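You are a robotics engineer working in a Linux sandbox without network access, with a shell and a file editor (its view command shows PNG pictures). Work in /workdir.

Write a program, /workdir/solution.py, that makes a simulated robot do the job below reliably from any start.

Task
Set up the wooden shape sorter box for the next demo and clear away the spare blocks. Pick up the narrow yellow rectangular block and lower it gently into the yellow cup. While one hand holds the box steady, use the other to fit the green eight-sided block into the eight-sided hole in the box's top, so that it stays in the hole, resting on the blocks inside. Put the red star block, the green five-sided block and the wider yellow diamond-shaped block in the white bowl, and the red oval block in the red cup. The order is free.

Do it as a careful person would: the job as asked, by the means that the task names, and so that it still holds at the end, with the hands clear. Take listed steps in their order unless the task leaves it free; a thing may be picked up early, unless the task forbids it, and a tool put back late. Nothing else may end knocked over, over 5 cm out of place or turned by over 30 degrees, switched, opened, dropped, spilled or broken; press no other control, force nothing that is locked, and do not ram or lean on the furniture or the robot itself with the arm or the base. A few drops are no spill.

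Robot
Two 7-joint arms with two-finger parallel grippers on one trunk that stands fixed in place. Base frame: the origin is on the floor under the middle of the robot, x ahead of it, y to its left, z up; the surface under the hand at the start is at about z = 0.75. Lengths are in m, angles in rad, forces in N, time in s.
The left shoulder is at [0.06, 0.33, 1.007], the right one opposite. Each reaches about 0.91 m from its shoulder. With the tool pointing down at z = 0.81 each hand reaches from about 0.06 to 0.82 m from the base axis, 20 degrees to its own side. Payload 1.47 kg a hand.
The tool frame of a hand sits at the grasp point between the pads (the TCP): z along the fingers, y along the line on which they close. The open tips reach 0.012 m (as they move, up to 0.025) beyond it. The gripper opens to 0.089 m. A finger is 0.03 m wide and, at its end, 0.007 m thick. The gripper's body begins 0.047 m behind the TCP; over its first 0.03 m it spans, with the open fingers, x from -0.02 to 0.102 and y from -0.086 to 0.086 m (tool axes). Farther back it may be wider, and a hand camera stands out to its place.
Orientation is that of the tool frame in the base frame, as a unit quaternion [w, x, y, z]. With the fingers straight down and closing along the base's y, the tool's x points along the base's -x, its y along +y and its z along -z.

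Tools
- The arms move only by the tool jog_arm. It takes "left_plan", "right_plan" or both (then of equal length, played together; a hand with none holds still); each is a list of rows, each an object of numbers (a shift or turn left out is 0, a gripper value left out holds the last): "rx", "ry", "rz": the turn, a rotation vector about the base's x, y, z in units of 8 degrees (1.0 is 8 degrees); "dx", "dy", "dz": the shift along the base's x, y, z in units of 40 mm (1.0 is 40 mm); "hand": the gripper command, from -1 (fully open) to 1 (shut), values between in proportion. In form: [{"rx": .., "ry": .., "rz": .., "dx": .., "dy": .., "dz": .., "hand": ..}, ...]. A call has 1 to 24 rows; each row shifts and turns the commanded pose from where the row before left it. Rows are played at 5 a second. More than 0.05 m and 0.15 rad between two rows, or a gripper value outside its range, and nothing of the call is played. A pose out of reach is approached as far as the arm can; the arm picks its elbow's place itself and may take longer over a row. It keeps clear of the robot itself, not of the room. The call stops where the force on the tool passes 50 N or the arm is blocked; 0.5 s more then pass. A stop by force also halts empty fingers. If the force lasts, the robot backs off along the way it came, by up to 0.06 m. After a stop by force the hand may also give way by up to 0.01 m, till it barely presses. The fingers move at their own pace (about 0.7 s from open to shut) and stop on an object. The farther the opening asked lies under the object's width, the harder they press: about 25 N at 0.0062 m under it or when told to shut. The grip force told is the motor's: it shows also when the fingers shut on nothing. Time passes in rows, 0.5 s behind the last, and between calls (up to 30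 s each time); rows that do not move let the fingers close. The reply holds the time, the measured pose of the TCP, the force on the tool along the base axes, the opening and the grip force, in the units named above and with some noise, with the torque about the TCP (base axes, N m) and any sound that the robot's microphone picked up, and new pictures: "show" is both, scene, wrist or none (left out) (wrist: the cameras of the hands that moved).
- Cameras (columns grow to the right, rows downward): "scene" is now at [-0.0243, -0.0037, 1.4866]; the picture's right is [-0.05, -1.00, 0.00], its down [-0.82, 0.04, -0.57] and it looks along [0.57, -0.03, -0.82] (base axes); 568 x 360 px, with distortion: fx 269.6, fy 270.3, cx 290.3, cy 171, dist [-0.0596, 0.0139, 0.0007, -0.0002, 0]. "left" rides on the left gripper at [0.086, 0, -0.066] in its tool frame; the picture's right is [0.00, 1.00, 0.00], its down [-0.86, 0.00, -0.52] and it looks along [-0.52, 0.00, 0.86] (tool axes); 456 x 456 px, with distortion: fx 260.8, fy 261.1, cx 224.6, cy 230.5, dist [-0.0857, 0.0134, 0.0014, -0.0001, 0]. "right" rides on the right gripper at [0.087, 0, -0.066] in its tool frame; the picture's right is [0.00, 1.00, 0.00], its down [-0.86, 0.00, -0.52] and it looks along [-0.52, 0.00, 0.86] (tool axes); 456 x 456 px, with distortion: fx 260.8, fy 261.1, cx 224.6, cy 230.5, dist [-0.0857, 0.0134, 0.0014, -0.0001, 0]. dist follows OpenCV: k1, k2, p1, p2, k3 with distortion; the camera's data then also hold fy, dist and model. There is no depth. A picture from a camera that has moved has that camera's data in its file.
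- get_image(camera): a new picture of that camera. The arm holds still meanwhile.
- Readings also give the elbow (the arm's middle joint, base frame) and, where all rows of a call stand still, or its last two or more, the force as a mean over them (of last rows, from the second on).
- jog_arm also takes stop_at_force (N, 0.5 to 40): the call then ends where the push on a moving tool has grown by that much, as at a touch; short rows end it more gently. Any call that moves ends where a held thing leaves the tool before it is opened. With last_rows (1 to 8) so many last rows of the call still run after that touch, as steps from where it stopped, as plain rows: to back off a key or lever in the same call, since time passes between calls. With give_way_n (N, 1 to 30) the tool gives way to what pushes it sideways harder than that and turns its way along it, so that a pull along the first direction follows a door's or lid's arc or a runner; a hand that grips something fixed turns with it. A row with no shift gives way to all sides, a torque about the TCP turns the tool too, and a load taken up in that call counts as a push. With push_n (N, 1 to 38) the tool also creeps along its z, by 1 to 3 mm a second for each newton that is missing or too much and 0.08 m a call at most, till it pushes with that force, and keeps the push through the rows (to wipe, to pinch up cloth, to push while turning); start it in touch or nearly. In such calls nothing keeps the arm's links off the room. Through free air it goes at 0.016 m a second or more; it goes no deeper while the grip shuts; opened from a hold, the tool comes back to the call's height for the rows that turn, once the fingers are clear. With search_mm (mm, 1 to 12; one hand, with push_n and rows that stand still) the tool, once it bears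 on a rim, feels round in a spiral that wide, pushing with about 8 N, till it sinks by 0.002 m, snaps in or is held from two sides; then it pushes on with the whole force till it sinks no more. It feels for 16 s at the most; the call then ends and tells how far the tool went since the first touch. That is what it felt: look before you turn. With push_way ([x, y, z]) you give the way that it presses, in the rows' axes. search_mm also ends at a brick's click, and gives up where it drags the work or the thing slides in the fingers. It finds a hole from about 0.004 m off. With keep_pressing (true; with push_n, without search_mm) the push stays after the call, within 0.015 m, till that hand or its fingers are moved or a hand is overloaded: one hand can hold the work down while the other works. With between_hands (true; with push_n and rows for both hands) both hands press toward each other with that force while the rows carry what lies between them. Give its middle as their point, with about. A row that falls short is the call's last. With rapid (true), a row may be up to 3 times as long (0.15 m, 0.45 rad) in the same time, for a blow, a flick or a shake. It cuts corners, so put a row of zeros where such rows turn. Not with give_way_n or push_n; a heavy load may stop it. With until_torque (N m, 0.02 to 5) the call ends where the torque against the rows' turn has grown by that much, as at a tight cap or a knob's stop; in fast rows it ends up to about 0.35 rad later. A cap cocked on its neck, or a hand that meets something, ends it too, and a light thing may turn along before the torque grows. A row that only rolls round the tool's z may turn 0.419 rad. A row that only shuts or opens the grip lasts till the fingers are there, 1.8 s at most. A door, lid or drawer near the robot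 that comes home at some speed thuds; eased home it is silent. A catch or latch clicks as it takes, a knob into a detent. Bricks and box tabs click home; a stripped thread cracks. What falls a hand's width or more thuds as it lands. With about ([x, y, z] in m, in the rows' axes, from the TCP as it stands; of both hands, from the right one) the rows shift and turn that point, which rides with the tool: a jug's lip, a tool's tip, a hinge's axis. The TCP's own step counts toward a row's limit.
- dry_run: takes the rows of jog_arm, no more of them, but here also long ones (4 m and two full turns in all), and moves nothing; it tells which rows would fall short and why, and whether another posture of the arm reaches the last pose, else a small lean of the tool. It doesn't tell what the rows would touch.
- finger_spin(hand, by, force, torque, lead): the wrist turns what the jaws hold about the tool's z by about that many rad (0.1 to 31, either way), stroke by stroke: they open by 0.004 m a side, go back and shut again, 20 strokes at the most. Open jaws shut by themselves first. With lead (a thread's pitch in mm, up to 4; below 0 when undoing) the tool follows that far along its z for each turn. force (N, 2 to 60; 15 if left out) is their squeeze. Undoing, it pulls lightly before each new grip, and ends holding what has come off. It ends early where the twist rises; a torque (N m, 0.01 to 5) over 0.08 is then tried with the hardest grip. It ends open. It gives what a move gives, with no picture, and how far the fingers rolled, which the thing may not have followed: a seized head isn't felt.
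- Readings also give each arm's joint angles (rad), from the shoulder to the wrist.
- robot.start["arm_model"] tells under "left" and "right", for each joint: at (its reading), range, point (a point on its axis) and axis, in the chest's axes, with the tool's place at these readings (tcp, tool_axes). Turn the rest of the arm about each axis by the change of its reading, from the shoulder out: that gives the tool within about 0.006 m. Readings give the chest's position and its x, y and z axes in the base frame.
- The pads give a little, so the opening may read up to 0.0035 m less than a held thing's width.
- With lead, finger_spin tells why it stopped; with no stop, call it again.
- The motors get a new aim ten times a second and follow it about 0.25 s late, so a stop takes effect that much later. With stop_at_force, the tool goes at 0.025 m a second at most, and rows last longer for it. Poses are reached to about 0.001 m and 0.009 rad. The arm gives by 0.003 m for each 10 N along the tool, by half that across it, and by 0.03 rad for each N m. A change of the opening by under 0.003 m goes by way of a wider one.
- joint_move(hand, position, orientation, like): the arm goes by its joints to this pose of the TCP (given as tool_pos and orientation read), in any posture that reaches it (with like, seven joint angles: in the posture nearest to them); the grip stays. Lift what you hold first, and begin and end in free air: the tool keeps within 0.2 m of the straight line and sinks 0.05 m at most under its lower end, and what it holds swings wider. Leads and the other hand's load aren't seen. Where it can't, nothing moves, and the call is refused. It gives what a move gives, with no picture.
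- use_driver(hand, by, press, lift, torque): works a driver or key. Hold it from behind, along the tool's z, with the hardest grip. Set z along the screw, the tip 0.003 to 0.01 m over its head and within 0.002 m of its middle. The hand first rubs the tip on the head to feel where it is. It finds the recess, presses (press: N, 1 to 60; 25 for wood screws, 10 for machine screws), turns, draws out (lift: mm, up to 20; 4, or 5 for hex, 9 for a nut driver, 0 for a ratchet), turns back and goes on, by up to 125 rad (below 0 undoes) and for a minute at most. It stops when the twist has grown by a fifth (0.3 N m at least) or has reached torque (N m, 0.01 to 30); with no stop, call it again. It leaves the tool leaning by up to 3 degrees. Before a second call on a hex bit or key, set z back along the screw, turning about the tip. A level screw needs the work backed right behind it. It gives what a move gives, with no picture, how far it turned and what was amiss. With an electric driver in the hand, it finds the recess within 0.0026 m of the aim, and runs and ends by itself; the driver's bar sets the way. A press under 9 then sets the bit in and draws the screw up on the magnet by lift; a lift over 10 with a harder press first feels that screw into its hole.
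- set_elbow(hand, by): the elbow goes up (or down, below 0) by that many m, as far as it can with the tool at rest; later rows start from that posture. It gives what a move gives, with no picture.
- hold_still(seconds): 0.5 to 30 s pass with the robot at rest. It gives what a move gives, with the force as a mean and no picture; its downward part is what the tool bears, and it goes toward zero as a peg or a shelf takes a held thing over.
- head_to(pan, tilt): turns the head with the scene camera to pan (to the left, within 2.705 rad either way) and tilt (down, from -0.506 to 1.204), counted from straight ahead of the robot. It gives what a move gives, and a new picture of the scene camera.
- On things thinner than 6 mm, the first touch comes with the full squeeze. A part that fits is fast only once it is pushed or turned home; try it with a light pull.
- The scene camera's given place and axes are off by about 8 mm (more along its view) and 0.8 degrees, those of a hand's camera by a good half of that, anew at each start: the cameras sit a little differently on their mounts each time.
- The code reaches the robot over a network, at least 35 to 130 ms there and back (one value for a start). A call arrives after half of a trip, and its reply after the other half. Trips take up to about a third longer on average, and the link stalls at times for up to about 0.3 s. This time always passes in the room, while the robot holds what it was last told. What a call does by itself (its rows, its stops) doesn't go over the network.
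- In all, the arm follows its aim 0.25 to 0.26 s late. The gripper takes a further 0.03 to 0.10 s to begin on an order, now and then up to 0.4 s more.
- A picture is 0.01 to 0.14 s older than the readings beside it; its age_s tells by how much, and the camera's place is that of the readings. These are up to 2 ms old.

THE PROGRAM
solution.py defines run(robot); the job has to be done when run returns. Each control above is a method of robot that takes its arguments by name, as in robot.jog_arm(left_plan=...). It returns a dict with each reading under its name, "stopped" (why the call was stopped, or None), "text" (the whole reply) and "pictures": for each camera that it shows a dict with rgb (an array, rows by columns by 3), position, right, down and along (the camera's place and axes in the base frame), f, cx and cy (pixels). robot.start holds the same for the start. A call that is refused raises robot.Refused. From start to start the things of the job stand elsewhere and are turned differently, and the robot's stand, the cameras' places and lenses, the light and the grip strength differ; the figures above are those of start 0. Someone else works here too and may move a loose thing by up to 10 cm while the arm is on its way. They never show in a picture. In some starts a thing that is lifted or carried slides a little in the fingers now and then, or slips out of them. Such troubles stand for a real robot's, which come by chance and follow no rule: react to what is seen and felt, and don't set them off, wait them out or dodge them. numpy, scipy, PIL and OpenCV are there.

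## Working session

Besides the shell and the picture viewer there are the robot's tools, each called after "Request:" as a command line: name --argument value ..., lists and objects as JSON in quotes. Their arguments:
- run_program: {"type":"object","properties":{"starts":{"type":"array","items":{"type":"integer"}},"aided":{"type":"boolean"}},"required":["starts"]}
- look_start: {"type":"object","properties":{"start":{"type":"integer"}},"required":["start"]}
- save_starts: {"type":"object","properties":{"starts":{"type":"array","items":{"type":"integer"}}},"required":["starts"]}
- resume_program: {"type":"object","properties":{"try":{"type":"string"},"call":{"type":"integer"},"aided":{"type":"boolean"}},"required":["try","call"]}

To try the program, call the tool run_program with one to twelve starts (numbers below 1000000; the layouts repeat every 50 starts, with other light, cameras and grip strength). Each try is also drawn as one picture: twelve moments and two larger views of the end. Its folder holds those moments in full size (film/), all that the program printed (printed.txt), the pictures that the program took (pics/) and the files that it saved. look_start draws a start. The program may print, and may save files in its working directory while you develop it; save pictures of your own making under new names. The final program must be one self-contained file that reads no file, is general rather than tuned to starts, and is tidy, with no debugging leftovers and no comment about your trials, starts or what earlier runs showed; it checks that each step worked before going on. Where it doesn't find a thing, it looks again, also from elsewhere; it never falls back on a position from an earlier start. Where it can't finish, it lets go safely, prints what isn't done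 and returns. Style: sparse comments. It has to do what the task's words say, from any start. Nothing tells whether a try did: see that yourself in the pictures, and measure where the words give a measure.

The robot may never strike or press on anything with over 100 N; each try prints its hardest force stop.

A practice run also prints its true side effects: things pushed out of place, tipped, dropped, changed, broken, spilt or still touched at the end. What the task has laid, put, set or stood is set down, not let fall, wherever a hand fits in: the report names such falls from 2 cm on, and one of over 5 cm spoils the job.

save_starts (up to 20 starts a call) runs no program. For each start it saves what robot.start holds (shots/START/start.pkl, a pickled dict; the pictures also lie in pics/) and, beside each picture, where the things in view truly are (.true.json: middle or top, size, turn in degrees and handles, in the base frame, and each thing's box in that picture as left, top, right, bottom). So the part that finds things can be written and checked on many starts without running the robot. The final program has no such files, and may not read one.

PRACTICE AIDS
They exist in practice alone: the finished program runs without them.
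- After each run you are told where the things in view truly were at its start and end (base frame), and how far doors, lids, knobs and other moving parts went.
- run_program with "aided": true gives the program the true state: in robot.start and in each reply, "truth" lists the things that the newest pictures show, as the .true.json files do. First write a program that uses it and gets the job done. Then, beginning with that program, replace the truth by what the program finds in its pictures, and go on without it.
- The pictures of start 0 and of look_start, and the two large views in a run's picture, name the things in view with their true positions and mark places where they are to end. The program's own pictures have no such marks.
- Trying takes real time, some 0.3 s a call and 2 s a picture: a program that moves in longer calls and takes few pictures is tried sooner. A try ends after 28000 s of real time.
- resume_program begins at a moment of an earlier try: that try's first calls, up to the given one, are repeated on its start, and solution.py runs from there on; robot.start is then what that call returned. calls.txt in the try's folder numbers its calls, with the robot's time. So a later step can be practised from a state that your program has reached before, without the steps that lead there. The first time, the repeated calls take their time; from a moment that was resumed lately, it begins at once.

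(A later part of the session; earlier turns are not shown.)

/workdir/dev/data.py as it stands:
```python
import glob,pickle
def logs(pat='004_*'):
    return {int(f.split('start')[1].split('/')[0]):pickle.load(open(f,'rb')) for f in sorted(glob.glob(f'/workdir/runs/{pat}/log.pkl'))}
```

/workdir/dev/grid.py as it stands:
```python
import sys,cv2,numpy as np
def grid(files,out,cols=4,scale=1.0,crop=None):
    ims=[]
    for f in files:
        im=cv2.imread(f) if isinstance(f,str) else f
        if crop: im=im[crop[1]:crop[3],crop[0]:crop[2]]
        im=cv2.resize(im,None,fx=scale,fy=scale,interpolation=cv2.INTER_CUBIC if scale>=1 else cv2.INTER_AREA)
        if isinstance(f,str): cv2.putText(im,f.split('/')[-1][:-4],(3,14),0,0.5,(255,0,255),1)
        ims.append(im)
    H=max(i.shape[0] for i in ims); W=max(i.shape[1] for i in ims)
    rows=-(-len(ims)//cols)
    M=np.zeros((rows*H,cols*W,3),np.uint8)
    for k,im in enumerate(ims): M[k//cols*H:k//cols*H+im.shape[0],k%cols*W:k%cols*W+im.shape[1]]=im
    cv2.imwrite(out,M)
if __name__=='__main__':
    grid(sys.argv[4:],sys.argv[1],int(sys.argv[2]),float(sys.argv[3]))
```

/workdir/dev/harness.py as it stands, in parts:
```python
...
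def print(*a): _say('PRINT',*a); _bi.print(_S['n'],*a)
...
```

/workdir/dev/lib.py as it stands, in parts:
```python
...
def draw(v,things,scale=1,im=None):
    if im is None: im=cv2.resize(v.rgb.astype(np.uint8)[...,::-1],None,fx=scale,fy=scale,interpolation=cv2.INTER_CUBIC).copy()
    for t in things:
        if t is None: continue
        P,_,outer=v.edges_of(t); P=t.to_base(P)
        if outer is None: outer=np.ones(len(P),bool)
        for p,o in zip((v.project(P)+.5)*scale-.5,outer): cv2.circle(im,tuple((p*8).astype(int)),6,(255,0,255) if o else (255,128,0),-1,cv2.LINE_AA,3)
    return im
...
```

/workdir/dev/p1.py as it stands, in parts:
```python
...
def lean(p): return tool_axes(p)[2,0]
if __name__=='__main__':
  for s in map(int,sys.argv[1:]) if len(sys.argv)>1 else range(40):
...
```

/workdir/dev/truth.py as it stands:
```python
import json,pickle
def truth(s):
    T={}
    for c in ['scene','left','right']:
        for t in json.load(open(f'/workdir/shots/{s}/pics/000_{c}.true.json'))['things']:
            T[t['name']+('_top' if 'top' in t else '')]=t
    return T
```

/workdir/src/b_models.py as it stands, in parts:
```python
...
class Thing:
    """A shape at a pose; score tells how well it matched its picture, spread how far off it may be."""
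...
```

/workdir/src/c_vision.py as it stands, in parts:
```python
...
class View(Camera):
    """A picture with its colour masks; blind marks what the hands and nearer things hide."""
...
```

```bash
cd /workdir/runs/005_start0 && grep -v "text:" log.txt | awk -F'[][ ]' '$2>=208 && $2<=240' | grep -v "^\[[0-9]* t[0-9]* c[0-9]*\]     " | cut -c1-170 | head -60
```

```text
[208 t366 c67]  lower (3, 0.0015) True miss [-0.5 -0.3  8.1  6.7  0.7  0. ]
[212 t370 c68]   see 78 yellow cup [0.752 0.093 0.78 ] s0.97 sp5 ERR [-2.5 -2.3]
[212 t370 c68]   see 78 red cup [ 0.693 -0.064  0.781] s0.97 sp5 ERR [-1.7 -1.6]
[212 t370 c68]  review red cup None ['oval [ 0.693 -0.064  0.774] s0.00 sp3 ERR [-1.2 -1.   0.1] 0 tilt 0/0']
[212 t370 c68] == transfer ['diamond']
[212 t370 c68] == pick ['diamond']
[212 t370 c70]  grasp diamond right [ 0.4   -0.1    0.798  1.457 -0.023 -0.199] cost 2.7 direct True w 0.0302
[212 t370 c70]  travel right [ 0.4   -0.1    0.883  1.457 -0.023 -0.199]
[216 t379 c71]   see 79 bowl [ 0.452 -0.372  0.778] s0.80 sp8 ERR [-0.9 -8.8]
[216 t379 c71]   see 79 diamond [ 0.402 -0.106  0.77 ] s0.73 sp4 ERR [-0.3 -3.3  0. ] 1 tilt 0/0
[216 t379 c71]  grasp diamond right [ 0.403 -0.107  0.798 -0.297 -0.191  0.059] cost 2.7 direct True w 0.0302
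[216 t379 c71]  travel right [ 0.403 -0.107  0.883 -0.297 -0.191  0.059]
[218 t384 c72]   see 80 diamond [ 0.401 -0.103  0.77 ] s0.57 sp4 ERR [-1.4  0.5  0. ] -0 tilt 0/0
[218 t384 c72]   see 80 star [0.346 0.136 0.77 ] s0.68 sp7 ERR [-3.6  3.1  0. ] 0 tilt 0/0
[218 t384 c72]   see 80 pentagon [ 0.359 -0.006  0.77 ] s0.84 sp5 ERR [-2.2  0.8  0. ] -0 tilt 0/0
[218 t384 c72]  grasp diamond right [ 0.401 -0.101  0.798  1.457 -0.023 -0.199] cost 2.7 direct True w 0.0302
[218 t384 c72]  travel right [ 0.401 -0.101  0.883  1.457 -0.023 -0.199]
[220 t390 c72]   see 81 bowl [ 0.452 -0.373  0.778] s0.82 sp8 ERR [ -1.  -10.3]
[220 t390 c72]   see 81 diamond [ 0.401 -0.106  0.77 ] s0.71 sp4 ERR [-0.5 -3.3  0. ] 1 tilt 0/0
[220 t390 c72]  grasp diamond right [ 0.403 -0.107  0.798 -0.297 -0.191  0.059] cost 2.7 direct True w 0.0302
[220 t390 c72]  travel right [ 0.403 -0.107  0.883 -0.297 -0.191  0.059]
[222 t395 c73]   see 82 diamond [ 0.401 -0.102  0.77 ] s0.60 sp4 ERR [-1.4  0.5  0. ] -1 tilt 0/0
[222 t395 c73]   see 82 star [0.346 0.135 0.77 ] s0.69 sp7 ERR [-3.6  2.9  0. ] 1 tilt 0/0
[222 t395 c73]   see 82 pentagon [ 0.359 -0.006  0.77 ] s0.78 sp5 ERR [-2.1  0.6  0. ] 1 tilt 0/0
[222 t395 c73]  grasp diamond right [ 0.401 -0.101  0.798  1.45  -0.024 -0.199] cost 2.7 direct True w 0.0302
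[222 t395 c73]  travel right [ 0.401 -0.101  0.883  1.45  -0.024 -0.199]
[224 t400 c73]   see 83 bowl [ 0.452 -0.373  0.778] s0.82 sp8 ERR [ -0.7 -10.1]
[224 t400 c73]   see 83 diamond [ 0.402 -0.106  0.77 ] s0.71 sp4 ERR [-0.3 -3.3  0. ] 1 tilt 0/0
[224 t400 c73]  grasp diamond right [ 0.403 -0.107  0.798 -0.299 -0.191  0.059] cost 2.7 direct True w 0.0302
[224 t400 c73]  travel right [ 0.403 -0.107  0.883 -0.299 -0.191  0.059]
[226 t406 c74]   see 84 diamond [ 0.4   -0.102  0.77 ] s0.60 sp4 ERR [-1.6  0.7  0. ] -1 tilt 0/0
[226 t406 c74]   see 84 star [0.347 0.135 0.77 ] s0.67 sp7 ERR [-3.5  2.9  0. ] 0 tilt 0/0
[226 t406 c74]   see 84 pentagon [ 0.359 -0.006  0.77 ] s0.81 sp5 ERR [-2.1  0.8  0. ] 0 tilt 0/0
[226 t406 c74]  grasp diamond right [ 0.401 -0.101  0.798  1.446 -0.025 -0.198] cost 2.7 direct True w 0.0302
[226 t406 c74]  travel right [ 0.401 -0.101  0.883  1.446 -0.025 -0.198]
[228 t411 c74]   see 85 diamond [ 0.402 -0.106  0.77 ] s0.72 sp4 ERR [-0.4 -3.4  0. ] 1 tilt 0/0
[228 t411 c74]  grasp diamond right [ 0.403 -0.107  0.798 -0.296 -0.191  0.058] cost 2.7 direct True w 0.0302
[228 t411 c74]  travel right [ 0.403 -0.107  0.883 -0.296 -0.191  0.058]
[230 t416 c75]   see 86 diamond [ 0.4   -0.102  0.77 ] s0.62 sp4 ERR [-1.5  0.5  0. ] -1 tilt 0/0
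[230 t416 c75]   see 86 star [0.347 0.135 0.77 ] s0.67 sp7 ERR [-3.5  2.9  0. ] 0 tilt 0/0
[230 t416 c75]   see 86 pentagon [ 0.36  -0.006  0.77 ] s0.77 sp5 ERR [-2.   0.6  0. ] -0 tilt 0/0
[230 t416 c75]  grasp diamond right [ 0.401 -0.101  0.798  1.445 -0.025 -0.198] cost 2.7 direct True w 0.0302
[230 t416 c75]  travel right [ 0.401 -0.101  0.883  1.445 -0.025 -0.198]
[232 t422 c76]   see 87 bowl [ 0.452 -0.373  0.778] s0.82 sp8 ERR [ -0.9 -10.3]
[232 t422 c76]   see 87 diamond [ 0.401 -0.106  0.77 ] s0.71 sp4 ERR [-0.6 -3.2  0. ] 1 tilt 0/0
[232 t422 c76]  grasp diamond right [ 0.403 -0.107  0.798 -0.299 -0.191  0.059] cost 2.7 direct True w 0.0302
[232 t422 c76]  travel right [ 0.403 -0.107  0.883 -0.299 -0.191  0.059]
[234 t427 c76]   see 88 diamond [ 0.401 -0.102  0.77 ] s0.58 sp4 ERR [-1.4  0.5  0. ] -1 tilt 0/0
[234 t427 c76]   see 88 star [0.346 0.135 0.77 ] s0.68 sp7 ERR [-3.6  2.9  0. ] 0 tilt 0/0
[234 t427 c76]   see 88 pentagon [ 0.36  -0.006  0.77 ] s0.78 sp5 ERR [-2.   0.5  0. ] -0 tilt 0/0
[234 t427 c76]  grasp diamond right [ 0.401 -0.101  0.798  1.449 -0.024 -0.199] cost 2.7 direct True w 0.0302
[234 t427 c76]  travel right [ 0.401 -0.101  0.883  1.449 -0.024 -0.199]
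[236 t432 c77]   see 89 bowl [ 0.452 -0.373  0.778] s0.80 sp8 ERR [-0.9 -9.7]
[236 t432 c77]   see 89 diamond [ 0.402 -0.106  0.77 ] s0.72 sp4 ERR [-0.3 -3.2  0. ] 0 tilt 0/0
[236 t432 c77]  grasp diamond right [ 0.403 -0.107  0.798 -0.3   -0.191  0.059] cost 2.7 direct True w 0.0302
[236 t432 c77]  travel right [ 0.403 -0.107  0.883 -0.3   -0.191  0.059]
[238 t438 c77]   see 90 diamond [ 0.401 -0.103  0.77 ] s0.58 sp4 ERR [-1.5  0.4  0. ] -0 tilt 0/0
[238 t438 c77]   see 90 star [0.346 0.136 0.77 ] s0.71 sp7 ERR [-3.7  3.   0. ] 1 tilt 0/0
[238 t438 c77]   see 90 pentagon [ 0.359 -0.006  0.77 ] s0.79 sp5 ERR [-2.2  0.6  0. ] 1 tilt 0/0
[238 t438 c77] PRINT diamond: the target did not keep still.
```

```bash
cd /workdir/runs/005_start0 && grep -v "text:" log.txt | awk -F'[][ ]' '$2>=395 && $2<=468' | grep -v "jog_arm . 1 {'show" | cut -c1-190 | grep -v " see " | sed -n 1,95p
```

```text
[395 t852 c117]     jog_arm r 8   pos [0.4028, -0.1068, 0.9529] f [-0.4, 0.3, 0.1] w 0.0455 0.0 J [ 0.3 -0.1  0.2  2.1  0.2  1.2  0.7] el 1.3014 
[396 t855 c117]     hold_still r 0 {'seconds': 2}  pos [0.4027, -0.1068, 0.9527] f [-0.4, -0.2, 0.8] w 0.0455 0.0 J [ 0.3 -0.1  0.2  2.1  0.2  1.2  0.7] el 1.3014 
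[396 t855 c117] == transfer ['star']
[396 t855 c117] == pick ['star']
[396 t855 c119]  grasp star right [ 0.348  0.135  0.798  1.319 -0.    -0.   ] cost 3.0 direct True w 0.0373
[396 t855 c119]  travel right [0.348 0.135 0.883 1.319 0.    0.   ]
[397 t861 c119]     jog_arm r 17   pos [0.3472, 0.1346, 0.8828] f [0.3, 0.6, 0.1] w 0.0455 0.0 J [ 0.6  0.4  0.4  1.9 -0.2  1.  -0.2] el 1.2651 
[398 t862 c119]     jog_arm r 1  {'hand': -0.19698314795784144} pos [0.3473, 0.1345, 0.8829] f [-0.3, 0.4, 0.0] w 0.0528 0.0 J [ 0.6  0.4  0.4  1.9 -0.2  1.  -0.2] el 1.2651 
[399 t863 c119]     jog_arm r 1   pos [0.3473, 0.1345, 0.8829] f [-0.5, 0.0, -0.2] w 0.0528 0.2 J [ 0.6  0.4  0.4  1.9 -0.2  1.  -0.2] el 1.2651 
[400 t864 c120]  grasp star right [ 0.351  0.13   0.798  1.312 -0.    -0.   ] cost 3.0 direct True w 0.0373
[400 t864 c120]  travel right [0.351 0.13  0.828 1.312 0.    0.   ]
[401 t866 c120]     jog_arm r 3   pos [0.3495, 0.1316, 0.8273] f [0.3, 0.3, 0.6] w 0.0528 0.0 J [ 0.7  0.4  0.4  1.9 -0.2  0.8 -0.1] el 1.249 
[402 t866 c120]  grasp star right [ 0.351  0.13   0.798  1.305 -0.    -0.   ] cost 2.8 direct True w 0.0373
[403 t868 c120]     jog_arm r 2   pos [0.3521, 0.1306, 0.8226] f [0.1, -0.5, -0.5] w 0.0528 0.0 J [ 0.7  0.5  0.4  1.9 -0.2  0.8 -0.2] el 1.2486 
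[404 t870 c120]     jog_arm r 6 {'stop_at_force': 5}  pos [0.3534, 0.1297, 0.7979] f [0.9, 0.1, 0.3] w 0.0528 0.1 J [ 0.7  0.5  0.4  1.9 -0.2  0.8 -0.1] el 1.2428 
[404 t870 c120]  lower (5,) False miss [ 1.9 -0.8  0.2  4.8 -4.4 -0.9]
[405 t870 c120]     jog_arm r 1  {'hand': 1.0} pos [0.3533, 0.1298, 0.7982] f [-1.0, 0.2, 1.5] w 0.0388 24.4 J [ 0.7  0.5  0.4  1.9 -0.2  0.8 -0.1] el 1.2428 
[406 t871 c120]     jog_arm r 1   pos [0.3533, 0.1298, 0.7982] f [0.1, 0.2, 1.1] w 0.0388 24.3 J [ 0.7  0.5  0.4  1.9 -0.2  0.8 -0.1] el 1.2428 
[407 t873 c120]     jog_arm r 5   pos [0.3534, 0.1293, 0.8568] f [0.3, 0.0, -0.7] w 0.0388 25.0 J [ 0.6  0.4  0.4  1.9 -0.2  0.9 -0.2] el 1.2574 
[408 t874 c121]   held 165 star [0.351 0.13  0.828] s0.58 sp3 ERR [-0.6 -2.1 -1. ] 1 tilt 1/0 moved [0.5 1.6 0.4] [ 0.7 -1.  -1.3]
[408 t874 c121] == set_down ['bowl']
[408 t874 c121]  travel right [ 0.476 -0.375  0.929 -0.175  0.015 -0.012]
[409 t880 c121]     jog_arm r 23   pos [0.4765, -0.3761, 0.9298] f [-0.3, -0.3, -0.9] w 0.0388 24.2 J [-0.  -0.1 -0.1  2.3 -0.   1.   0.1] el 1.3031 
[410 t880 c122]   held 166 star [ 0.478 -0.375  0.901] s0.58 sp3 ERR [-1.2  0.4 -1.3] 1 tilt 1/1 moved [0.4 0.4 0.5] [-1.3 -0.1 -0.4]
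[410 t880 c122]  travel right [ 0.475 -0.357  0.929  0.079  0.018  0.015]
[411 t884 c122]     jog_arm r 6   pos [0.4743, -0.3562, 0.9295] f [-0.4, 0.1, 0.2] w 0.0388 24.7 J [ 0.  -0.1 -0.1  2.3  0.   1.  -0.2] el 1.3058 
[412 t884 c123]   held 167 star [ 0.475 -0.354  0.9  ] s0.59 sp3 ERR [-2.6 -0.6 -2.3] 2 tilt 0/1 moved [-0.5 -0.2  0.7] [ 0.3  0.3 -0.6]
[412 t884 c123]  travel right [ 0.475 -0.357  0.882  0.068  0.012  0.01 ]
[413 t886 c123]     jog_arm r 3   pos [0.4745, -0.3578, 0.8803] f [-0.8, -0.4, 0.0] w 0.0388 25.0 J [ 0.  -0.1 -0.1  2.4  0.   0.8 -0.1] el 1.3039 
[414 t887 c124]   held 168 star [ 0.476 -0.356  0.851] s0.62 sp3 ERR [-2.2 -0.5 -1.3] 1 tilt 0/1 moved [-0.1  0.3  0.1] [ 0.  -0.1  0.4]
[415 t889 c124]     jog_arm r 2   pos [0.4744, -0.3566, 0.8782] f [-0.5, 1.0, 0.5] w 0.0388 24.6 J [ 0.  -0.1 -0.1  2.4  0.   0.8 -0.1] el 1.3032 
[416 t890 c124]     jog_arm r 2   pos [0.476, -0.3568, 0.8793] f [-0.1, 0.3, 0.3] w 0.0388 24.9 J [ 0.  -0.1 -0.1  2.4  0.   0.8 -0.1] el 1.3028 
[417 t891 c124]     jog_arm r 2   pos [0.4761, -0.3568, 0.8782] f [-0.4, 0.0, -0.2] w 0.0388 25.3 J [ 0.  -0.1 -0.1  2.4  0.   0.8 -0.2] el 1.2993 
[418 t892 c124]     jog_arm r 2   pos [0.4747, -0.3568, 0.8779] f [0.7, -0.3, -0.7] w 0.0388 25.2 J [ 0.  -0.1 -0.1  2.4  0.   0.8 -0.1] el 1.3036 
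[419 t893 c124]     jog_arm r 2   pos [0.4758, -0.3568, 0.8778] f [1.0, -0.3, 0.3] w 0.0388 24.9 J [ 0.  -0.1 -0.1  2.4  0.   0.8 -0.1] el 1.3016 
[420 t896 c124]     jog_arm r 13 {'stop_at_force': 4}  pos [0.4761, -0.3566, 0.8222] f [1.2, -0.7, -0.2] w 0.0388 25.0 J [ 0.   0.1 -0.1  2.4  0.   0.6 -0.2] el 1.298 
[420 t896 c124]  lower (4,) False miss [ 0.6  0.3  0.2  5.   1.  -0.8]
[421 t899 c124]     jog_arm r 12 {'stop_at_force': 3}  pos [0.4757, -0.3565, 0.8111] f [0.2, 0.4, 0.3] w 0.0388 24.7 J [ 0.   0.1 -0.1  2.4  0.   0.6 -0.2] el 1.2943 STOP stopped in row 11 (
[422 t900 c124]     hold_still r 0 {'seconds': 0.5}  pos [0.4759, -0.3565, 0.8112] f [-0.5, 0.0, 0.7] w 0.0388 24.8 J [ 0.   0.1 -0.1  2.4  0.   0.6 -0.2] el 1.2943 
[422 t900 c124]  lower (3, 0.0015) True miss [ 0.4  0.4  5.2  1.   5.  -0.7]
[423 t901 c124]     jog_arm r 1  {'hand': -0.006741573033707926} pos [0.4759, -0.3565, 0.8112] f [-0.4, -0.4, 0.4] w 0.0442 0.1 J [ 0.   0.1 -0.1  2.4  0.   0.6 -0.2] el 1.2943 
[424 t901 c124]     jog_arm r 1   pos [0.4759, -0.3565, 0.8112] f [0.1, 0.1, -0.5] w 0.0442 0.1 J [ 0.   0.1 -0.1  2.4  0.   0.6 -0.2] el 1.2943 
[425 t903 c124]     jog_arm r 7   pos [0.4759, -0.358, 0.922] f [-0.1, -0.3, 0.4] w 0.0442 0.0 J [ 0.  -0.1 -0.1  2.3 -0.   0.9 -0.1] el 1.3059 
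[426 t904 c124]  review bowl None ['star [ 0.478 -0.354  0.781] s0.00 sp3 ERR [17.3  7.4  4.3] 23 tilt 0/0']
[426 t904 c124] == transfer ['pentagon']
[426 t904 c124] == pick ['pentagon']
[426 t904 c127]  grasp pentagon right [ 0.363 -0.011  0.798  0.829 -0.    -0.   ] cost 3.4 direct True w 0.0342
[426 t904 c127]  travel right [ 0.363 -0.011  0.883  0.829  0.     0.   ]
[427 t910 c127]     jog_arm r 13   pos [0.3599, -0.0101, 0.8824] f [0.2, 0.6, 0.2] w 0.0442 0.1 J [ 0.5  0.   0.4  2.3 -0.   0.8 -0. ] el 1.3006 
[428 t911 c127]     jog_arm r 1  {'hand': -0.12787463356598994} pos [0.3599, -0.0106, 0.8823] f [0.1, -0.6, 0.6] w 0.0506 0.0 J [ 0.4  0.   0.4  2.3 -0.   0.8 -0. ] el 1.2974 
[429 t912 c127]     jog_arm r 1   pos [0.3599, -0.0106, 0.8822] f [-0.1, 0.0, -0.5] w 0.0506 0.0 J [ 0.4  0.   0.4  2.3  0.   0.8 -0. ] el 1.2974 
[430 t913 c127]  grasp pentagon right [ 0.362 -0.01   0.798  0.799 -0.    -0.   ] cost 3.4 direct True w 0.0342
[430 t913 c127]  travel right [ 0.362 -0.01   0.828  0.799  0.     0.   ]
[431 t914 c127]     jog_arm r 3   pos [0.3623, -0.009, 0.8293] f [0.1, 0.3, -0.2] w 0.0506 0.0 J [ 0.5  0.1  0.4  2.3 -0.1  0.7  0.1] el 1.2893 
[432 t915 c128]  grasp pentagon right [ 0.362 -0.01   0.798  0.822 -0.    -0.   ] cost 3.2 direct True w 0.0342
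[433 t916 c128]     jog_arm r 2   pos [0.3629, -0.0112, 0.8226] f [0.7, 0.3, 0.5] w 0.0506 0.1 J [ 0.5  0.1  0.4  2.3 -0.1  0.7  0. ] el 1.2886 
[434 t918 c128]     jog_arm r 2   pos [0.363, -0.0102, 0.8227] f [0.1, -0.9, 0.0] w 0.0506 0.0 J [ 0.5  0.1  0.4  2.3 -0.1  0.7  0. ] el 1.2886 
[435 t919 c128]     jog_arm r 6 {'stop_at_force': 5}  pos [0.3625, -0.0105, 0.7992] f [0.7, -0.5, -0.1] w 0.0506 0.0 J [ 0.5  0.2  0.3  2.3 -0.1  0.6  0.1] el 1.2823 
[435 t919 c128]  lower (5,) False miss [ 0.5 -0.4  1.2  7.6  2.4 -5.5]
[436 t921 c128]     jog_arm r 1  {'hand': 1.0} pos [0.3623, -0.0104, 0.7987] f [-0.6, 0.3, 0.7] w 0.0352 24.5 J [ 0.5  0.2  0.3  2.3 -0.1  0.6  0.1] el 1.2823 
[437 t922 c128]     jog_arm r 1   pos [0.3623, -0.0103, 0.7987] f [0.6, 0.7, -0.3] w 0.0352 25.0 J [ 0.5  0.2  0.3  2.3 -0.1  0.6  0.1] el 1.2823 
[438 t923 c128]     jog_arm r 5   pos [0.3612, -0.0092, 0.8574] f [-0.5, 0.1, -0.9] w 0.0352 24.9 J [ 0.4  0.1  0.4  2.3 -0.   0.8  0. ] el 1.296 
[439 t924 c128]   held 172 pentagon [ 0.36  -0.009  0.827] s0.56 sp3 ERR [-1.7 -3.  -2.1] 1 tilt 1/0 moved [-0.4  0.7  1.6] [ 0.6 -0.1 -2.2]
[439 t924 c128] == set_down ['bowl']
[439 t924 c129]  travel right [ 0.435 -0.348  0.929 -0.453 -0.006 -0.011]
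[440 t929 c129]     jog_arm r 17   pos [0.4355, -0.3491, 0.93] f [0.4, 0.7, 0.4] w 0.0352 24.8 J [-0.  -0.3 -0.   2.4 -0.   1.   0.4] el 1.302 
[441 t930 c129]   held 173 pentagon [ 0.437 -0.349  0.901] s0.56 sp3 ERR [-1.5  0.7 -0.5] 0 tilt 1/1 moved [ 1.6 -0.1 -0.9] [-1.3 -0.3  0.6]
[441 t930 c129]  travel right [ 0.432 -0.347  0.88  -0.443  0.009  0.008]
[442 t931 c129]     jog_arm r 3   pos [0.4331, -0.3464, 0.8797] f [0.7, -0.2, 0.0] w 0.0352 25.2 J [-0.  -0.2 -0.   2.5  0.   0.8  0.4] el 1.3074 
[443 t932 c130]   held 174 pentagon [ 0.435 -0.345  0.85 ] s0.52 sp3 ERR [-1.5  0.5 -1.6] 1 tilt 0/1 moved [ 0.  -0.4  0.3] [-0.1  0.1  0.3]
[444 t934 c130]     jog_arm r 2   pos [0.432, -0.3473, 0.8767] f [-1.2, -0.3, 0.1] w 0.0352 24.9 J [-0.  -0.2 -0.   2.5  0.   0.8  0.4] el 1.3055 
[445 t936 c130]     jog_arm r 13 {'stop_at_force': 4}  pos [0.4328, -0.3474, 0.8453] f [-0.4, -0.2, 0.2] w 0.0352 25.0 J [-0.  -0.1 -0.   2.6  0.   0.7  0.4] el 1.305 STOP stopped in row 9 (
[446 t937 c130]     hold_still r 0 {'seconds': 0.5}  pos [0.4327, -0.3474, 0.8453] f [1.4, 0.2, 0.0] w 0.0352 25.0 J [-0.  -0.1 -0.   2.6  0.   0.7  0.4] el 1.305 
[446 t937 c130]  lower (4,) True miss [ 0.1 -0.1 25.1  1.7 -1.1  0. ]
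[447 t938 c130]     jog_arm r 7 {'stop_at_force': 7}  pos [0.4329, -0.3475, 0.8451] f [-1.0, -1.1, 0.6] w 0.0352 24.9 J [-0.  -0.1 -0.   2.6  0.   0.7  0.4] el 1.3036 STOP stopped in row 3 (
[448 t939 c130]     hold_still r 0 {'seconds': 0.5}  pos [0.4331, -0.3475, 0.8451] f [0.7, -0.2, 2.0] w 0.0352 25.3 J [-0.  -0.1 -0.   2.6  0.   0.7  0.4] el 1.3036 
[448 t939 c130]  lower (7,) True miss [ 0.5 -0.2 24.9  1.7 -1.1  0. ]
[448 t939 c130] PRINT pentagon: it met something on the way down.
[448 t939 c130] == regroup []
[449 t942 c130]     jog_arm r 9   pos [0.4322, -0.3477, 0.915] f [-0.3, -0.7, -0.2] w 0.0352 25.3 J [-0.  -0.3 -0.   2.5  0.   0.9  0.4] el 1.3032 
[450 t944 c130]     hold_still r 0 {'seconds': 2}  pos [0.4322, -0.3477, 0.9148] f [0.2, -0.1, -1.2] w 0.0352 24.9 J [-0.  -0.3 -0.   2.5  0.   0.9  0.4] el 1.3032 
[450 t944 c130] == set_down ['bowl']
[450 t944 c130]  travel right [ 0.448 -0.384  0.928 -2.008  0.011 -0.008]
[451 t949 c131]     jog_arm r 16   pos [0.4488, -0.3839, 0.9287] f [0.2, 0.2, 0.5] w 0.0352 25.2 J [-0.3 -0.2  0.1  2.4  0.   1.   1.9] el 1.3028 
[452 t949 c131]   held 175 pentagon [ 0.451 -0.387  0.9  ] s0.61 sp3 ERR [ 1.3  1.3 -1.4] 0 tilt 2/0 moved [ 0.1 -1.  -0.4] [ 0.2 -1.8  0.9]
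[452 t949 c131]  travel right [ 0.445 -0.381  0.925  0.625  0.022  0.028]
[453 t956 c132]     jog_arm r 24   pos [0.4437, -0.3816, 0.9248] f [-0.4, -0.2, -0.5] w 0.0352 24.7 J [ 0.  -0.2 -0.2  2.4 -0.   0.9 -0.8] el 1.3032 
[454 t956 c132]   held 176 pentagon [ 0.444 -0.38   0.895] s0.65 sp3 ERR [-2.2 -2.1 -2.1] 1 tilt 2/2 moved [-1.2  1.7  0.8] [ 0.4  2.1 -1.2]
[454 t956 c132]  travel right [ 0.448 -0.386  0.929 -2.014  0.003  0.001]
[455 t963 c133]     jog_arm r 24   pos [0.4484, -0.3858, 0.9292] f [0.2, 0.2, -0.4] w 0.0352 25.1 J [-0.3 -0.2  0.1  2.4  0.   1.   1.8] el 1.3035 
[456 t964 c133]   held 177 pentagon [ 0.451 -0.387  0.899] s0.65 sp3 ERR [ 2.1  1.4 -2.2] 1 tilt 1/0 moved [ 0.3 -1.6  0.4] [-0.7  0.3  0.3]
[456 t964 c133]  travel right [ 0.447 -0.385  0.881 -2.009  0.017  0.001]
[457 t966 c133]     jog_arm r 3   pos [0.4451, -0.3845, 0.8801] f [-0.4, 0.5, -0.7] w 0.0352 24.4 J [-0.3 -0.2  0.1  2.5  0.   0.8  1.8] el 1.3051 
[458 t966 c134]   held 178 pentagon [ 0.448 -0.386  0.85 ] s0.53 sp3 ERR [ 2.6  1.5 -1.6] 1 tilt 1/1 moved [ 0.2 -0.5 -0.2] [-0.5 -0.4  0.4]
[459 t968 c134]     jog_arm r 2   pos [0.4491, -0.3848, 0.8769] f [0.3, 0.0, 0.3] w 0.0352 24.7 J [-0.3 -0.1  0.1  2.5  0.   0.8  1.9] el 1.3046 
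```

```bash
cd /workdir/runs/005_start0 && awk -F'[][ ]' '$2>=562 && $2<=596' log.txt | grep -v "jog_arm . 1 {'show" | grep -v "joints allow" | cut -c1-200 | sed -n 1,95p
```

```text
[562 t1136 c152]     jog_arm l 15   pos [0.4212, 0.265, 0.8846] f [0.8, 0.5, -0.5] w 0.03 0.1 J [ 0.1 -0.1 -0.1  2.4  0.4  1.1  0.8] el 1.3029 
[563 t1138 c152]     jog_arm l 1  {'hand': -0.08619738512123809} pos [0.4212, 0.265, 0.8846] f [-0.5, -0.1, -0.2] w 0.048 0.1 J [ 0.1 -0.1 -0.1  2.4  0.4  1.1  0.8] el 1.3029 
[564 t1138 c152]     jog_arm l 1   pos [0.4212, 0.265, 0.8847] f [-0.6, -0.3, -0.7] w 0.048 0.0 J [ 0.1 -0.1 -0.1  2.4  0.4  1.1  0.8] el 1.3029 
[565 t1139 c153]   see 201 diamond [ 0.404 -0.103  0.77 ] s0.59 sp10 ERR [1.9 0.1 0. ] -1 tilt 0/0
[565 t1139 c153]   see 201 octagon [0.419 0.262 0.77 ] s0.75 sp3 ERR [ 0.4 -1.3  0. ] 1 tilt 0/0
[565 t1139 c153]  grasp octagon left [ 0.421  0.265  0.799  1.043 -0.201 -0.346] cost 2.8 direct True w 0.0323
[565 t1139 c153]  travel left [ 0.421  0.265  0.829  1.043 -0.201 -0.346]
[566 t1141 c153]     jog_arm l 3   pos [0.4208, 0.2654, 0.8291] f [0.2, 0.3, -0.1] w 0.048 0.1 J [ 0.1  0.  -0.1  2.4  0.4  0.9  0.7] el 1.2982 
[567 t1142 c153]   see 202 octagon [0.42  0.262 0.77 ] s0.70 sp3 ERR [ 0.5 -1.5  0. ] 0 tilt 0/0
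[567 t1142 c153]  grasp octagon left [ 0.422  0.265  0.799  1.034 -0.205 -0.344] cost 2.7 direct True w 0.0323
[568 t1143 c153]     jog_arm l 2   pos [0.4218, 0.2652, 0.8246] f [0.0, 0.2, 0.2] w 0.048 0.0 J [ 0.1  0.1 -0.1  2.4  0.4  0.9  0.7] el 1.2935 
[569 t1145 c153]     jog_arm l 7 {'stop_at_force': 5}  pos [0.4221, 0.2666, 0.7989] f [-0.2, 0.1, -1.1] w 0.048 0.1 J [ 0.1  0.1 -0.1  2.4  0.5  0.8  0.7] el 1.2909 
[569 t1145 c153]  lower (5,) False miss [ 0.6  1.7 -0.4  1.4  3.8  4.6]
[570 t1146 c153]     jog_arm l 1  {'hand': 1.0} pos [0.4218, 0.2658, 0.799] f [-0.1, 0.5, 0.7] w 0.0337 24.8 J [ 0.1  0.1 -0.1  2.4  0.5  0.8  0.7] el 1.2909 
[571 t1146 c153]     jog_arm l 1   pos [0.4218, 0.2659, 0.799] f [-0.2, -0.7, 0.5] w 0.0337 24.6 J [ 0.1  0.1 -0.1  2.4  0.5  0.8  0.7] el 1.2909 
[572 t1148 c153]     jog_arm l 4   pos [0.4217, 0.2655, 0.8592] f [0.4, -0.2, -0.1] w 0.0337 25.2 J [ 0.1 -0.  -0.1  2.4  0.4  1.   0.8] el 1.2995 
[573 t1149 c154]   held 203 octagon [0.419 0.259 0.829] s0.50 sp2 ERR [-0.6 -2.7 -1.2] -2 tilt 2/0 moved [-1.1  0.6  1.4] [-0.8 -0.5  1.5]
[573 t1149 c154]   see 203 diamond [ 0.404 -0.102  0.77 ] s0.61 sp9 ERR [2.2 0.9 0. ] -0 tilt 0/0
[573 t1149 c154] == fit []
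[573 t1149 c154]  travel left [ 0.591  0.137  1.013  0.284 -0.378 -0.084]
[574 t1153 c154]     jog_arm l 16   pos [0.592, 0.1364, 1.0132] f [-0.1, 0.0, 0.4] w 0.0337 25.0 J [0.2 0.7 0.1 0.9 0.1 1.9 0.6] el 1.1942 
[575 t1154 c154]   held 204 octagon [0.586 0.135 0.983] s0.38 sp2 ERR [-1.8 -0.9 -0.9] 1 tilt 1/1 moved [ 0.3 -0.4 -0.2] [ 0.1  1.  -2.4]
[575 t1154 c154]   see 204 box [0.548 0.154 0.822] s0.89 sp5 ERR [-0.2 -0.4  0.5] -0 tilt 0/0
[575 t1154 c154]   see 204 diamond [ 0.404 -0.104  0.77 ] s0.57 sp9 ERR [ 1.9 -0.7  0. ] -2 tilt 0/0
[576 t1157 c155]     jog_arm r 1  {'hand': 1.0} pos [0.2793, -0.5022, 1.0986] f [-0.5, 0.2, 0.2] w 0.0004 14.4 J [-0.3 -0.7 -0.3  2.2 -0.2  1.6  0. ] el 1.2654 
[577 t1157 c155]     jog_arm r 1   pos [0.2793, -0.5022, 1.0986] f [0.2, 0.1, 0.3] w 0.0004 14.9 J [-0.3 -0.7 -0.3  2.2 -0.2  1.6  0. ] el 1.2654 
[577 t1157 c155]  travel right [ 0.484  0.192  0.946  2.618  0.476 -0.275]
[578 t1163 c156]     jog_arm r 24   pos [0.4628, 0.1189, 1.0997] f [0.0, -0.4, -0.3] w 0.0004 14.6 J [ 0.6  0.4  0.5  1.3 -0.7  1.5 -1.1] el 1.2594 
[579 t1164 c156]     jog_arm r 7   pos [0.4628, 0.1186, 1.1002] f [-0.8, -0.5, -0.9] w 0.0004 14.9 J [ 0.6  0.4  0.5  1.3 -0.7  1.5 -1.1] el 1.2594 
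[580 t1164 c156]     jog_arm r 6   pos [0.4628, 0.1186, 1.1001] f [-0.1, 0.1, -0.6] w 0.0004 14.8 J [ 0.6  0.4  0.5  1.3 -0.7  1.5 -1.1] el 1.2594 
[581 t1165 c156]     jog_arm r 6   pos [0.4628, 0.1186, 1.1001] f [-0.8, 0.2, 0.2] w 0.0004 14.5 J [ 0.6  0.4  0.5  1.3 -0.7  1.5 -1.1] el 1.2594 
[582 t1166 c156]     jog_arm r 6   pos [0.4628, 0.1186, 1.1001] f [-0.2, -0.1, 0.1] w 0.0004 14.6 J [ 0.6  0.4  0.5  1.3 -0.7  1.5 -1.1] el 1.2594 
[583 t1167 c156]     jog_arm r 6   pos [0.4628, 0.1186, 1.1001] f [0.1, 0.3, -0.1] w 0.0004 15.3 J [ 0.6  0.4  0.5  1.3 -0.7  1.5 -1.1] el 1.2594 
[583 t1167 c156] PRINT octagon: the right arm fell short.
[583 t1167 c156] == regroup []
[584 t1169 c156]     hold_still r 0 {'seconds': 2}  pos [0.4628, 0.1186, 1.1001] f [0.6, -0.5, 0.7] w 0.0004 14.3 J [ 0.6  0.4  0.5  1.3 -0.7  1.5 -1.1] el 1.2594 
[584 t1169 c156] == fit []
[584 t1169 c156]  travel right [ 0.28 -0.5   1.1  -0.5   0.    0.  ]
[585 t1175 c156]     jog_arm r 24   pos [0.2784, -0.498, 1.1012] f [0.1, -0.5, 0.2] w 0.0004 14.5 J [-0.3 -0.7 -0.2  2.2 -0.2  1.6  0. ] el 1.2631 
[586 t1176 c156]     jog_arm r 1   pos [0.2786, -0.4976, 1.1012] f [-0.3, 0.2, 0.7] w 0.0004 14.9 J [-0.3 -0.7 -0.2  2.2 -0.2  1.6  0. ] el 1.2647 
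[586 t1176 c156]  travel left [ 0.591  0.137  1.013  0.243 -0.394 -0.091]
[587 t1176 c156]     jog_arm l 2   pos [0.5916, 0.1367, 1.0124] f [-0.4, 0.0, -0.3] w 0.0337 25.2 J [0.2 0.7 0.1 0.8 0.1 1.9 0.6] el 1.1886 
[588 t1177 c156]   held 205 octagon [0.585 0.135 0.983] s0.40 sp2 ERR [-2.6 -1.2 -1.3] 1 tilt 0/1 moved [-0.1 -0.1  0. ] [ 0.1  0.1 -0.1]
[588 t1177 c156]   see 205 box [0.548 0.154 0.822] s0.91 sp5 ERR [-0.2 -0.4  0.5] -0 tilt 0/0
[588 t1177 c156]   see 205 diamond [ 0.403 -0.104  0.77 ] s0.58 sp9 ERR [ 1.4 -0.6  0. ] -1 tilt 0/0
[588 t1177 c157]  travel right [ 0.484  0.192  0.946  2.618  0.476 -0.275]
[589 t1184 c157]     jog_arm r 24   pos [0.4632, 0.1225, 1.0993] f [-0.1, -0.1, -0.1] w 0.0004 14.4 J [ 0.7  0.4  0.5  1.3 -0.7  1.5 -1.1] el 1.2605 
[590 t1185 c157]     jog_arm r 7   pos [0.4631, 0.1225, 1.0995] f [0.1, -0.5, 0.4] w 0.0004 14.4 J [ 0.7  0.4  0.5  1.3 -0.7  1.5 -1.1] el 1.2605 
[591 t1186 c157]     jog_arm r 6   pos [0.4631, 0.1224, 1.0994] f [-1.0, -0.2, 0.2] w 0.0004 14.5 J [ 0.7  0.4  0.5  1.3 -0.7  1.5 -1.1] el 1.2605 
[592 t1186 c157]     jog_arm r 6   pos [0.4631, 0.1224, 1.0994] f [-0.2, 0.1, 0.5] w 0.0004 14.7 J [ 0.7  0.4  0.5  1.3 -0.7  1.5 -1.1] el 1.2605 
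[593 t1187 c157]     jog_arm r 6   pos [0.4631, 0.1224, 1.0994] f [-0.9, -0.1, 0.6] w 0.0004 14.9 J [ 0.7  0.4  0.5  1.3 -0.7  1.5 -1.1] el 1.2605 
[594 t1188 c157]     jog_arm r 6   pos [0.4631, 0.1224, 1.0994] f [0.1, 0.5, 0.3] w 0.0004 14.6 J [ 0.7  0.4  0.5  1.3 -0.7  1.5 -1.1] el 1.2605 
[594 t1188 c157] PRINT octagon: the right arm fell short.
[594 t1188 c157] == regroup []
[595 t1190 c157]     hold_still r 0 {'seconds': 2}  pos [0.4631, 0.1224, 1.0994] f [-0.6, 0.0, 0.1] w 0.0004 14.5 J [ 0.7  0.4  0.5  1.3 -0.7  1.5 -1.1] el 1.2605 
[595 t1190 c157] == fit []
[595 t1190 c157]  travel right [ 0.28 -0.5   1.1  -0.5   0.    0.  ]
[596 t1196 c157]     jog_arm r 24   pos [0.28, -0.5003, 1.0995] f [-0.1, 1.2, 0.0] w 0.0004 15.0 J [-0.3 -0.7 -0.2  2.2 -0.2  1.6  0. ] el 1.2641 
```

```bash
cd /workdir && cat > dev/runlog.py <<'E'
from lib import *
def load(run): 
    L=pickle.load(open(f'/workdir/runs/{run}/log.pkl','rb'))
    return L
def view_of(e):
    pic=dict(e['pic']); pic['rgb']=cv2.imdecode(pic['rgb'],1)
    v=View(pic,e['mount']); h=np.unpackbits(e['hands'])[:v.light.size].reshape(v.light.shape)>0
    v.hands=v.blind=h; return v
def things(ps): return [Thing(*p) for p in ps if p]
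def sheet(run,ids,out='/tmp/s.png',scale=1,cols=3,what='after',crop=None):
    L=load(run); ims=[]
    for i in ids:
        e=L[i]; v=view_of(e); ts=things(e[what]) if what else []
        if what and e['inhand']: ts+=things([e['inhand'][1]])
        im=draw(v,ts,scale)
        if crop: im=im[crop[1]*scale:crop[3]*scale,crop[0]*scale:crop[2]*scale].copy()
        cv2.putText(im,f"{i} n{e['n']}",(5,15),0,0.5,(255,0,0),1); ims.append(im)
    while len(ims)%cols: ims.append(ims[0]*0)
    cv2.imwrite(out,np.vstack([np.hstack(ims[k:k+cols]) for k in range(0,len(ims),cols)]))
if __name__=='__main__':
    sheet(sys.argv[1],[int(x) for x in sys.argv[2:] if x.isdigit()],what=None if 'raw' in sys.argv else 'after')
E
cd dev && python runlog.py 005_start0 168 169 173 174 177 190 raw && python - <<'E'
import pickle
L=pickle.load(open('/workdir/runs/005_start0/log.pkl','rb'))
for i,e in enumerate(L):
    if 166<=i<=205 and e['truth']:
        T=e['truth']
        print(i,e['n'],e['held'],[(k[:4],T[k].get('centre',T[k].get('top')),T[k].get('tilt')) for k in ('star block','pentagon block','bowl_top') if k in T])
E
```

```text
166 410 star [('star', [0.479, -0.377, 0.902], 1), ('pent', [0.363, -0.008, 0.77], 0), ('bowl', [0.453, -0.363, 0.757], None)]
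167 412 star [('star', [0.478, -0.355, 0.902], 1), ('pent', [0.363, -0.008, 0.77], 0), ('bowl', [0.453, -0.363, 0.757], None)]
168 414 star [('star', [0.478, -0.357, 0.852], 1), ('pent', [0.363, -0.008, 0.77], 0), ('bowl', [0.453, -0.363, 0.757], None)]
169 426 None [('star', [0.46, -0.363, 0.777], 0), ('pent', [0.363, -0.008, 0.77], 0), ('bowl', [0.454, -0.362, 0.757], None)]
170 430 None [('star', [0.46, -0.363, 0.777], 0), ('pent', [0.363, -0.008, 0.77], 0), ('bowl', [0.454, -0.362, 0.757], None)]
171 432 None [('star', [0.46, -0.363, 0.777], 0), ('pent', [0.363, -0.008, 0.77], 0), ('bowl', [0.454, -0.362, 0.757], None)]
172 439 pentagon [('star', [0.46, -0.363, 0.777], 0), ('pent', [0.363, -0.007, 0.829], 0), ('bowl', [0.454, -0.362, 0.757], None)]
173 441 pentagon [('star', [0.46, -0.363, 0.777], 0), ('pent', [0.438, -0.351, 0.901], 1), ('bowl', [0.454, -0.362, 0.757], None)]
174 443 pentagon [('star', [0.46, -0.363, 0.777], 0), ('pent', [0.436, -0.347, 0.852], 1), ('bowl', [0.454, -0.362, 0.757], None)]
175 452 pentagon [('star', [0.462, -0.364, 0.777], 0), ('pent', [0.448, -0.387, 0.901], 0), ('bowl', [0.454, -0.362, 0.757], None)]
176 454 pentagon [('star', [0.462, -0.364, 0.777], 0), ('pent', [0.447, -0.379, 0.897], 2), ('bowl', [0.454, -0.362, 0.757], None)]
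177 456 pentagon [('star', [0.462, -0.364, 0.777], 0), ('pent', [0.447, -0.388, 0.901], 0), ('bowl', [0.454, -0.362, 0.757], None)]
178 458 pentagon [('star', [0.462, -0.364, 0.777], 0), ('pent', [0.444, -0.387, 0.852], 1), ('bowl', [0.454, -0.362, 0.757], None)]
179 470 pentagon [('star', [0.465, -0.363, 0.777], 0), ('pent', [0.442, -0.372, 0.897], 2), ('bowl', [0.454, -0.362, 0.757], None)]
180 472 pentagon [('star', [0.465, -0.363, 0.777], 0), ('pent', [0.439, -0.371, 0.849], 1), ('bowl', [0.454, -0.362, 0.757], None)]
181 481 pentagon [('star', [0.467, -0.363, 0.777], 0), ('pent', [0.622, -0.282, 0.851], 1), ('bowl', [0.455, -0.362, 0.757], None)]
182 483 pentagon [('star', [0.467, -0.363, 0.777], 0), ('pent', [0.623, -0.283, 0.805], 1), ('bowl', [0.455, -0.362, 0.757], None)]
183 492 None [('star', [0.467, -0.363, 0.777], 0), ('pent', [0.622, -0.281, 0.77], 0), ('bowl', [0.455, -0.362, 0.757], None)]
184 496 None [('star', [0.467, -0.363, 0.777], 0), ('pent', [0.622, -0.281, 0.77], 0), ('bowl', [0.455, -0.362, 0.757], None)]
185 498 None [('star', [0.467, -0.363, 0.777], 0), ('pent', [0.622, -0.281, 0.77], 0), ('bowl', [0.455, -0.362, 0.757], None)]
186 500 None [('star', [0.467, -0.363, 0.777], 0), ('pent', [0.622, -0.281, 0.77], 0), ('bowl', [0.455, -0.362, 0.757], None)]
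187 507 pentagon [('star', [0.467, -0.363, 0.777], 0), ('pent', [0.622, -0.281, 0.832], 0), ('bowl', [0.455, -0.362, 0.757], None)]
188 509 pentagon [('star', [0.467, -0.363, 0.777], 0), ('pent', [0.469, -0.393, 0.904], 1), ('bowl', [0.455, -0.362, 0.757], None)]
189 511 pentagon [('star', [0.467, -0.363, 0.777], 0), ('pent', [0.468, -0.393, 0.861], 2), ('bowl', [0.455, -0.362, 0.757], None)]
190 513 pentagon [('star', [0.467, -0.363, 0.777], 0), ('pent', [0.443, -0.344, 0.901], 1), ('bowl', [0.455, -0.362, 0.757], None)]
191 515 pentagon [('star', [0.467, -0.363, 0.777], 0), ('pent', [0.442, -0.342, 0.852], 1), ('bowl', [0.455, -0.362, 0.757], None)]
192 526 pentagon [('star', [0.47, -0.363, 0.777], 0), ('pent', [0.468, -0.391, 0.908], 3), ('bowl', [0.457, -0.362, 0.757], None)]
193 528 pentagon [('star', [0.47, -0.363, 0.777], 0), ('pent', [0.467, -0.393, 0.907], 1), ('bowl', [0.457, -0.362, 0.757], None)]
194 530 pentagon [('star', [0.47, -0.363, 0.777], 0), ('pent', [0.468, -0.393, 0.859], 1), ('bowl', [0.457, -0.362, 0.757], None)]
195 532 pentagon [('star', [0.47, -0.363, 0.777], 0), ('pent', [0.458, -0.387, 0.9], 1), ('bowl', [0.457, -0.362, 0.757], None)]
196 534 pentagon [('star', [0.47, -0.363, 0.777], 0), ('pent', [0.458, -0.387, 0.853], 2), ('bowl', [0.457, -0.362, 0.757], None)]
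197 544 pentagon [('star', [0.47, -0.363, 0.777], 0), ('pent', [0.442, -0.378, 0.9], 2), ('bowl', [0.457, -0.362, 0.757], None)]
198 546 pentagon [('star', [0.47, -0.363, 0.777], 0), ('pent', [0.44, -0.38, 0.901], 0), ('bowl', [0.457, -0.362, 0.757], None)]
199 548 pentagon [('star', [0.47, -0.363, 0.777], 0), ('pent', [0.439, -0.379, 0.856], 1), ('bowl', [0.457, -0.362, 0.757], None)]
200 560 None [('star', [0.467, -0.362, 0.778], 4), ('pent', [0.44, -0.375, 0.78], 9), ('bowl', [0.455, -0.365, 0.757], None)]
201 565 None [('star', [0.467, -0.362, 0.778], 4), ('pent', [0.44, -0.375, 0.78], 9), ('bowl', [0.455, -0.365, 0.757], None)]
202 567 None [('star', [0.467, -0.362, 0.778], 4), ('pent', [0.44, -0.375, 0.78], 9), ('bowl', [0.455, -0.365, 0.757], None)]
203 573 octagon [('star', [0.467, -0.362, 0.778], 4), ('pent', [0.44, -0.375, 0.78], 9), ('bowl', [0.455, -0.365, 0.757], None)]
204 575 octagon [('star', [0.467, -0.362, 0.778], 4), ('pent', [0.44, -0.375, 0.78], 9), ('bowl', [0.455, -0.365, 0.757], None)]
205 588 octagon [('star', [0.467, -0.362, 0.778], 4), ('pent', [0.44, -0.375, 0.78], 9), ('bowl', [0.455, -0.365, 0.757], None)]
```

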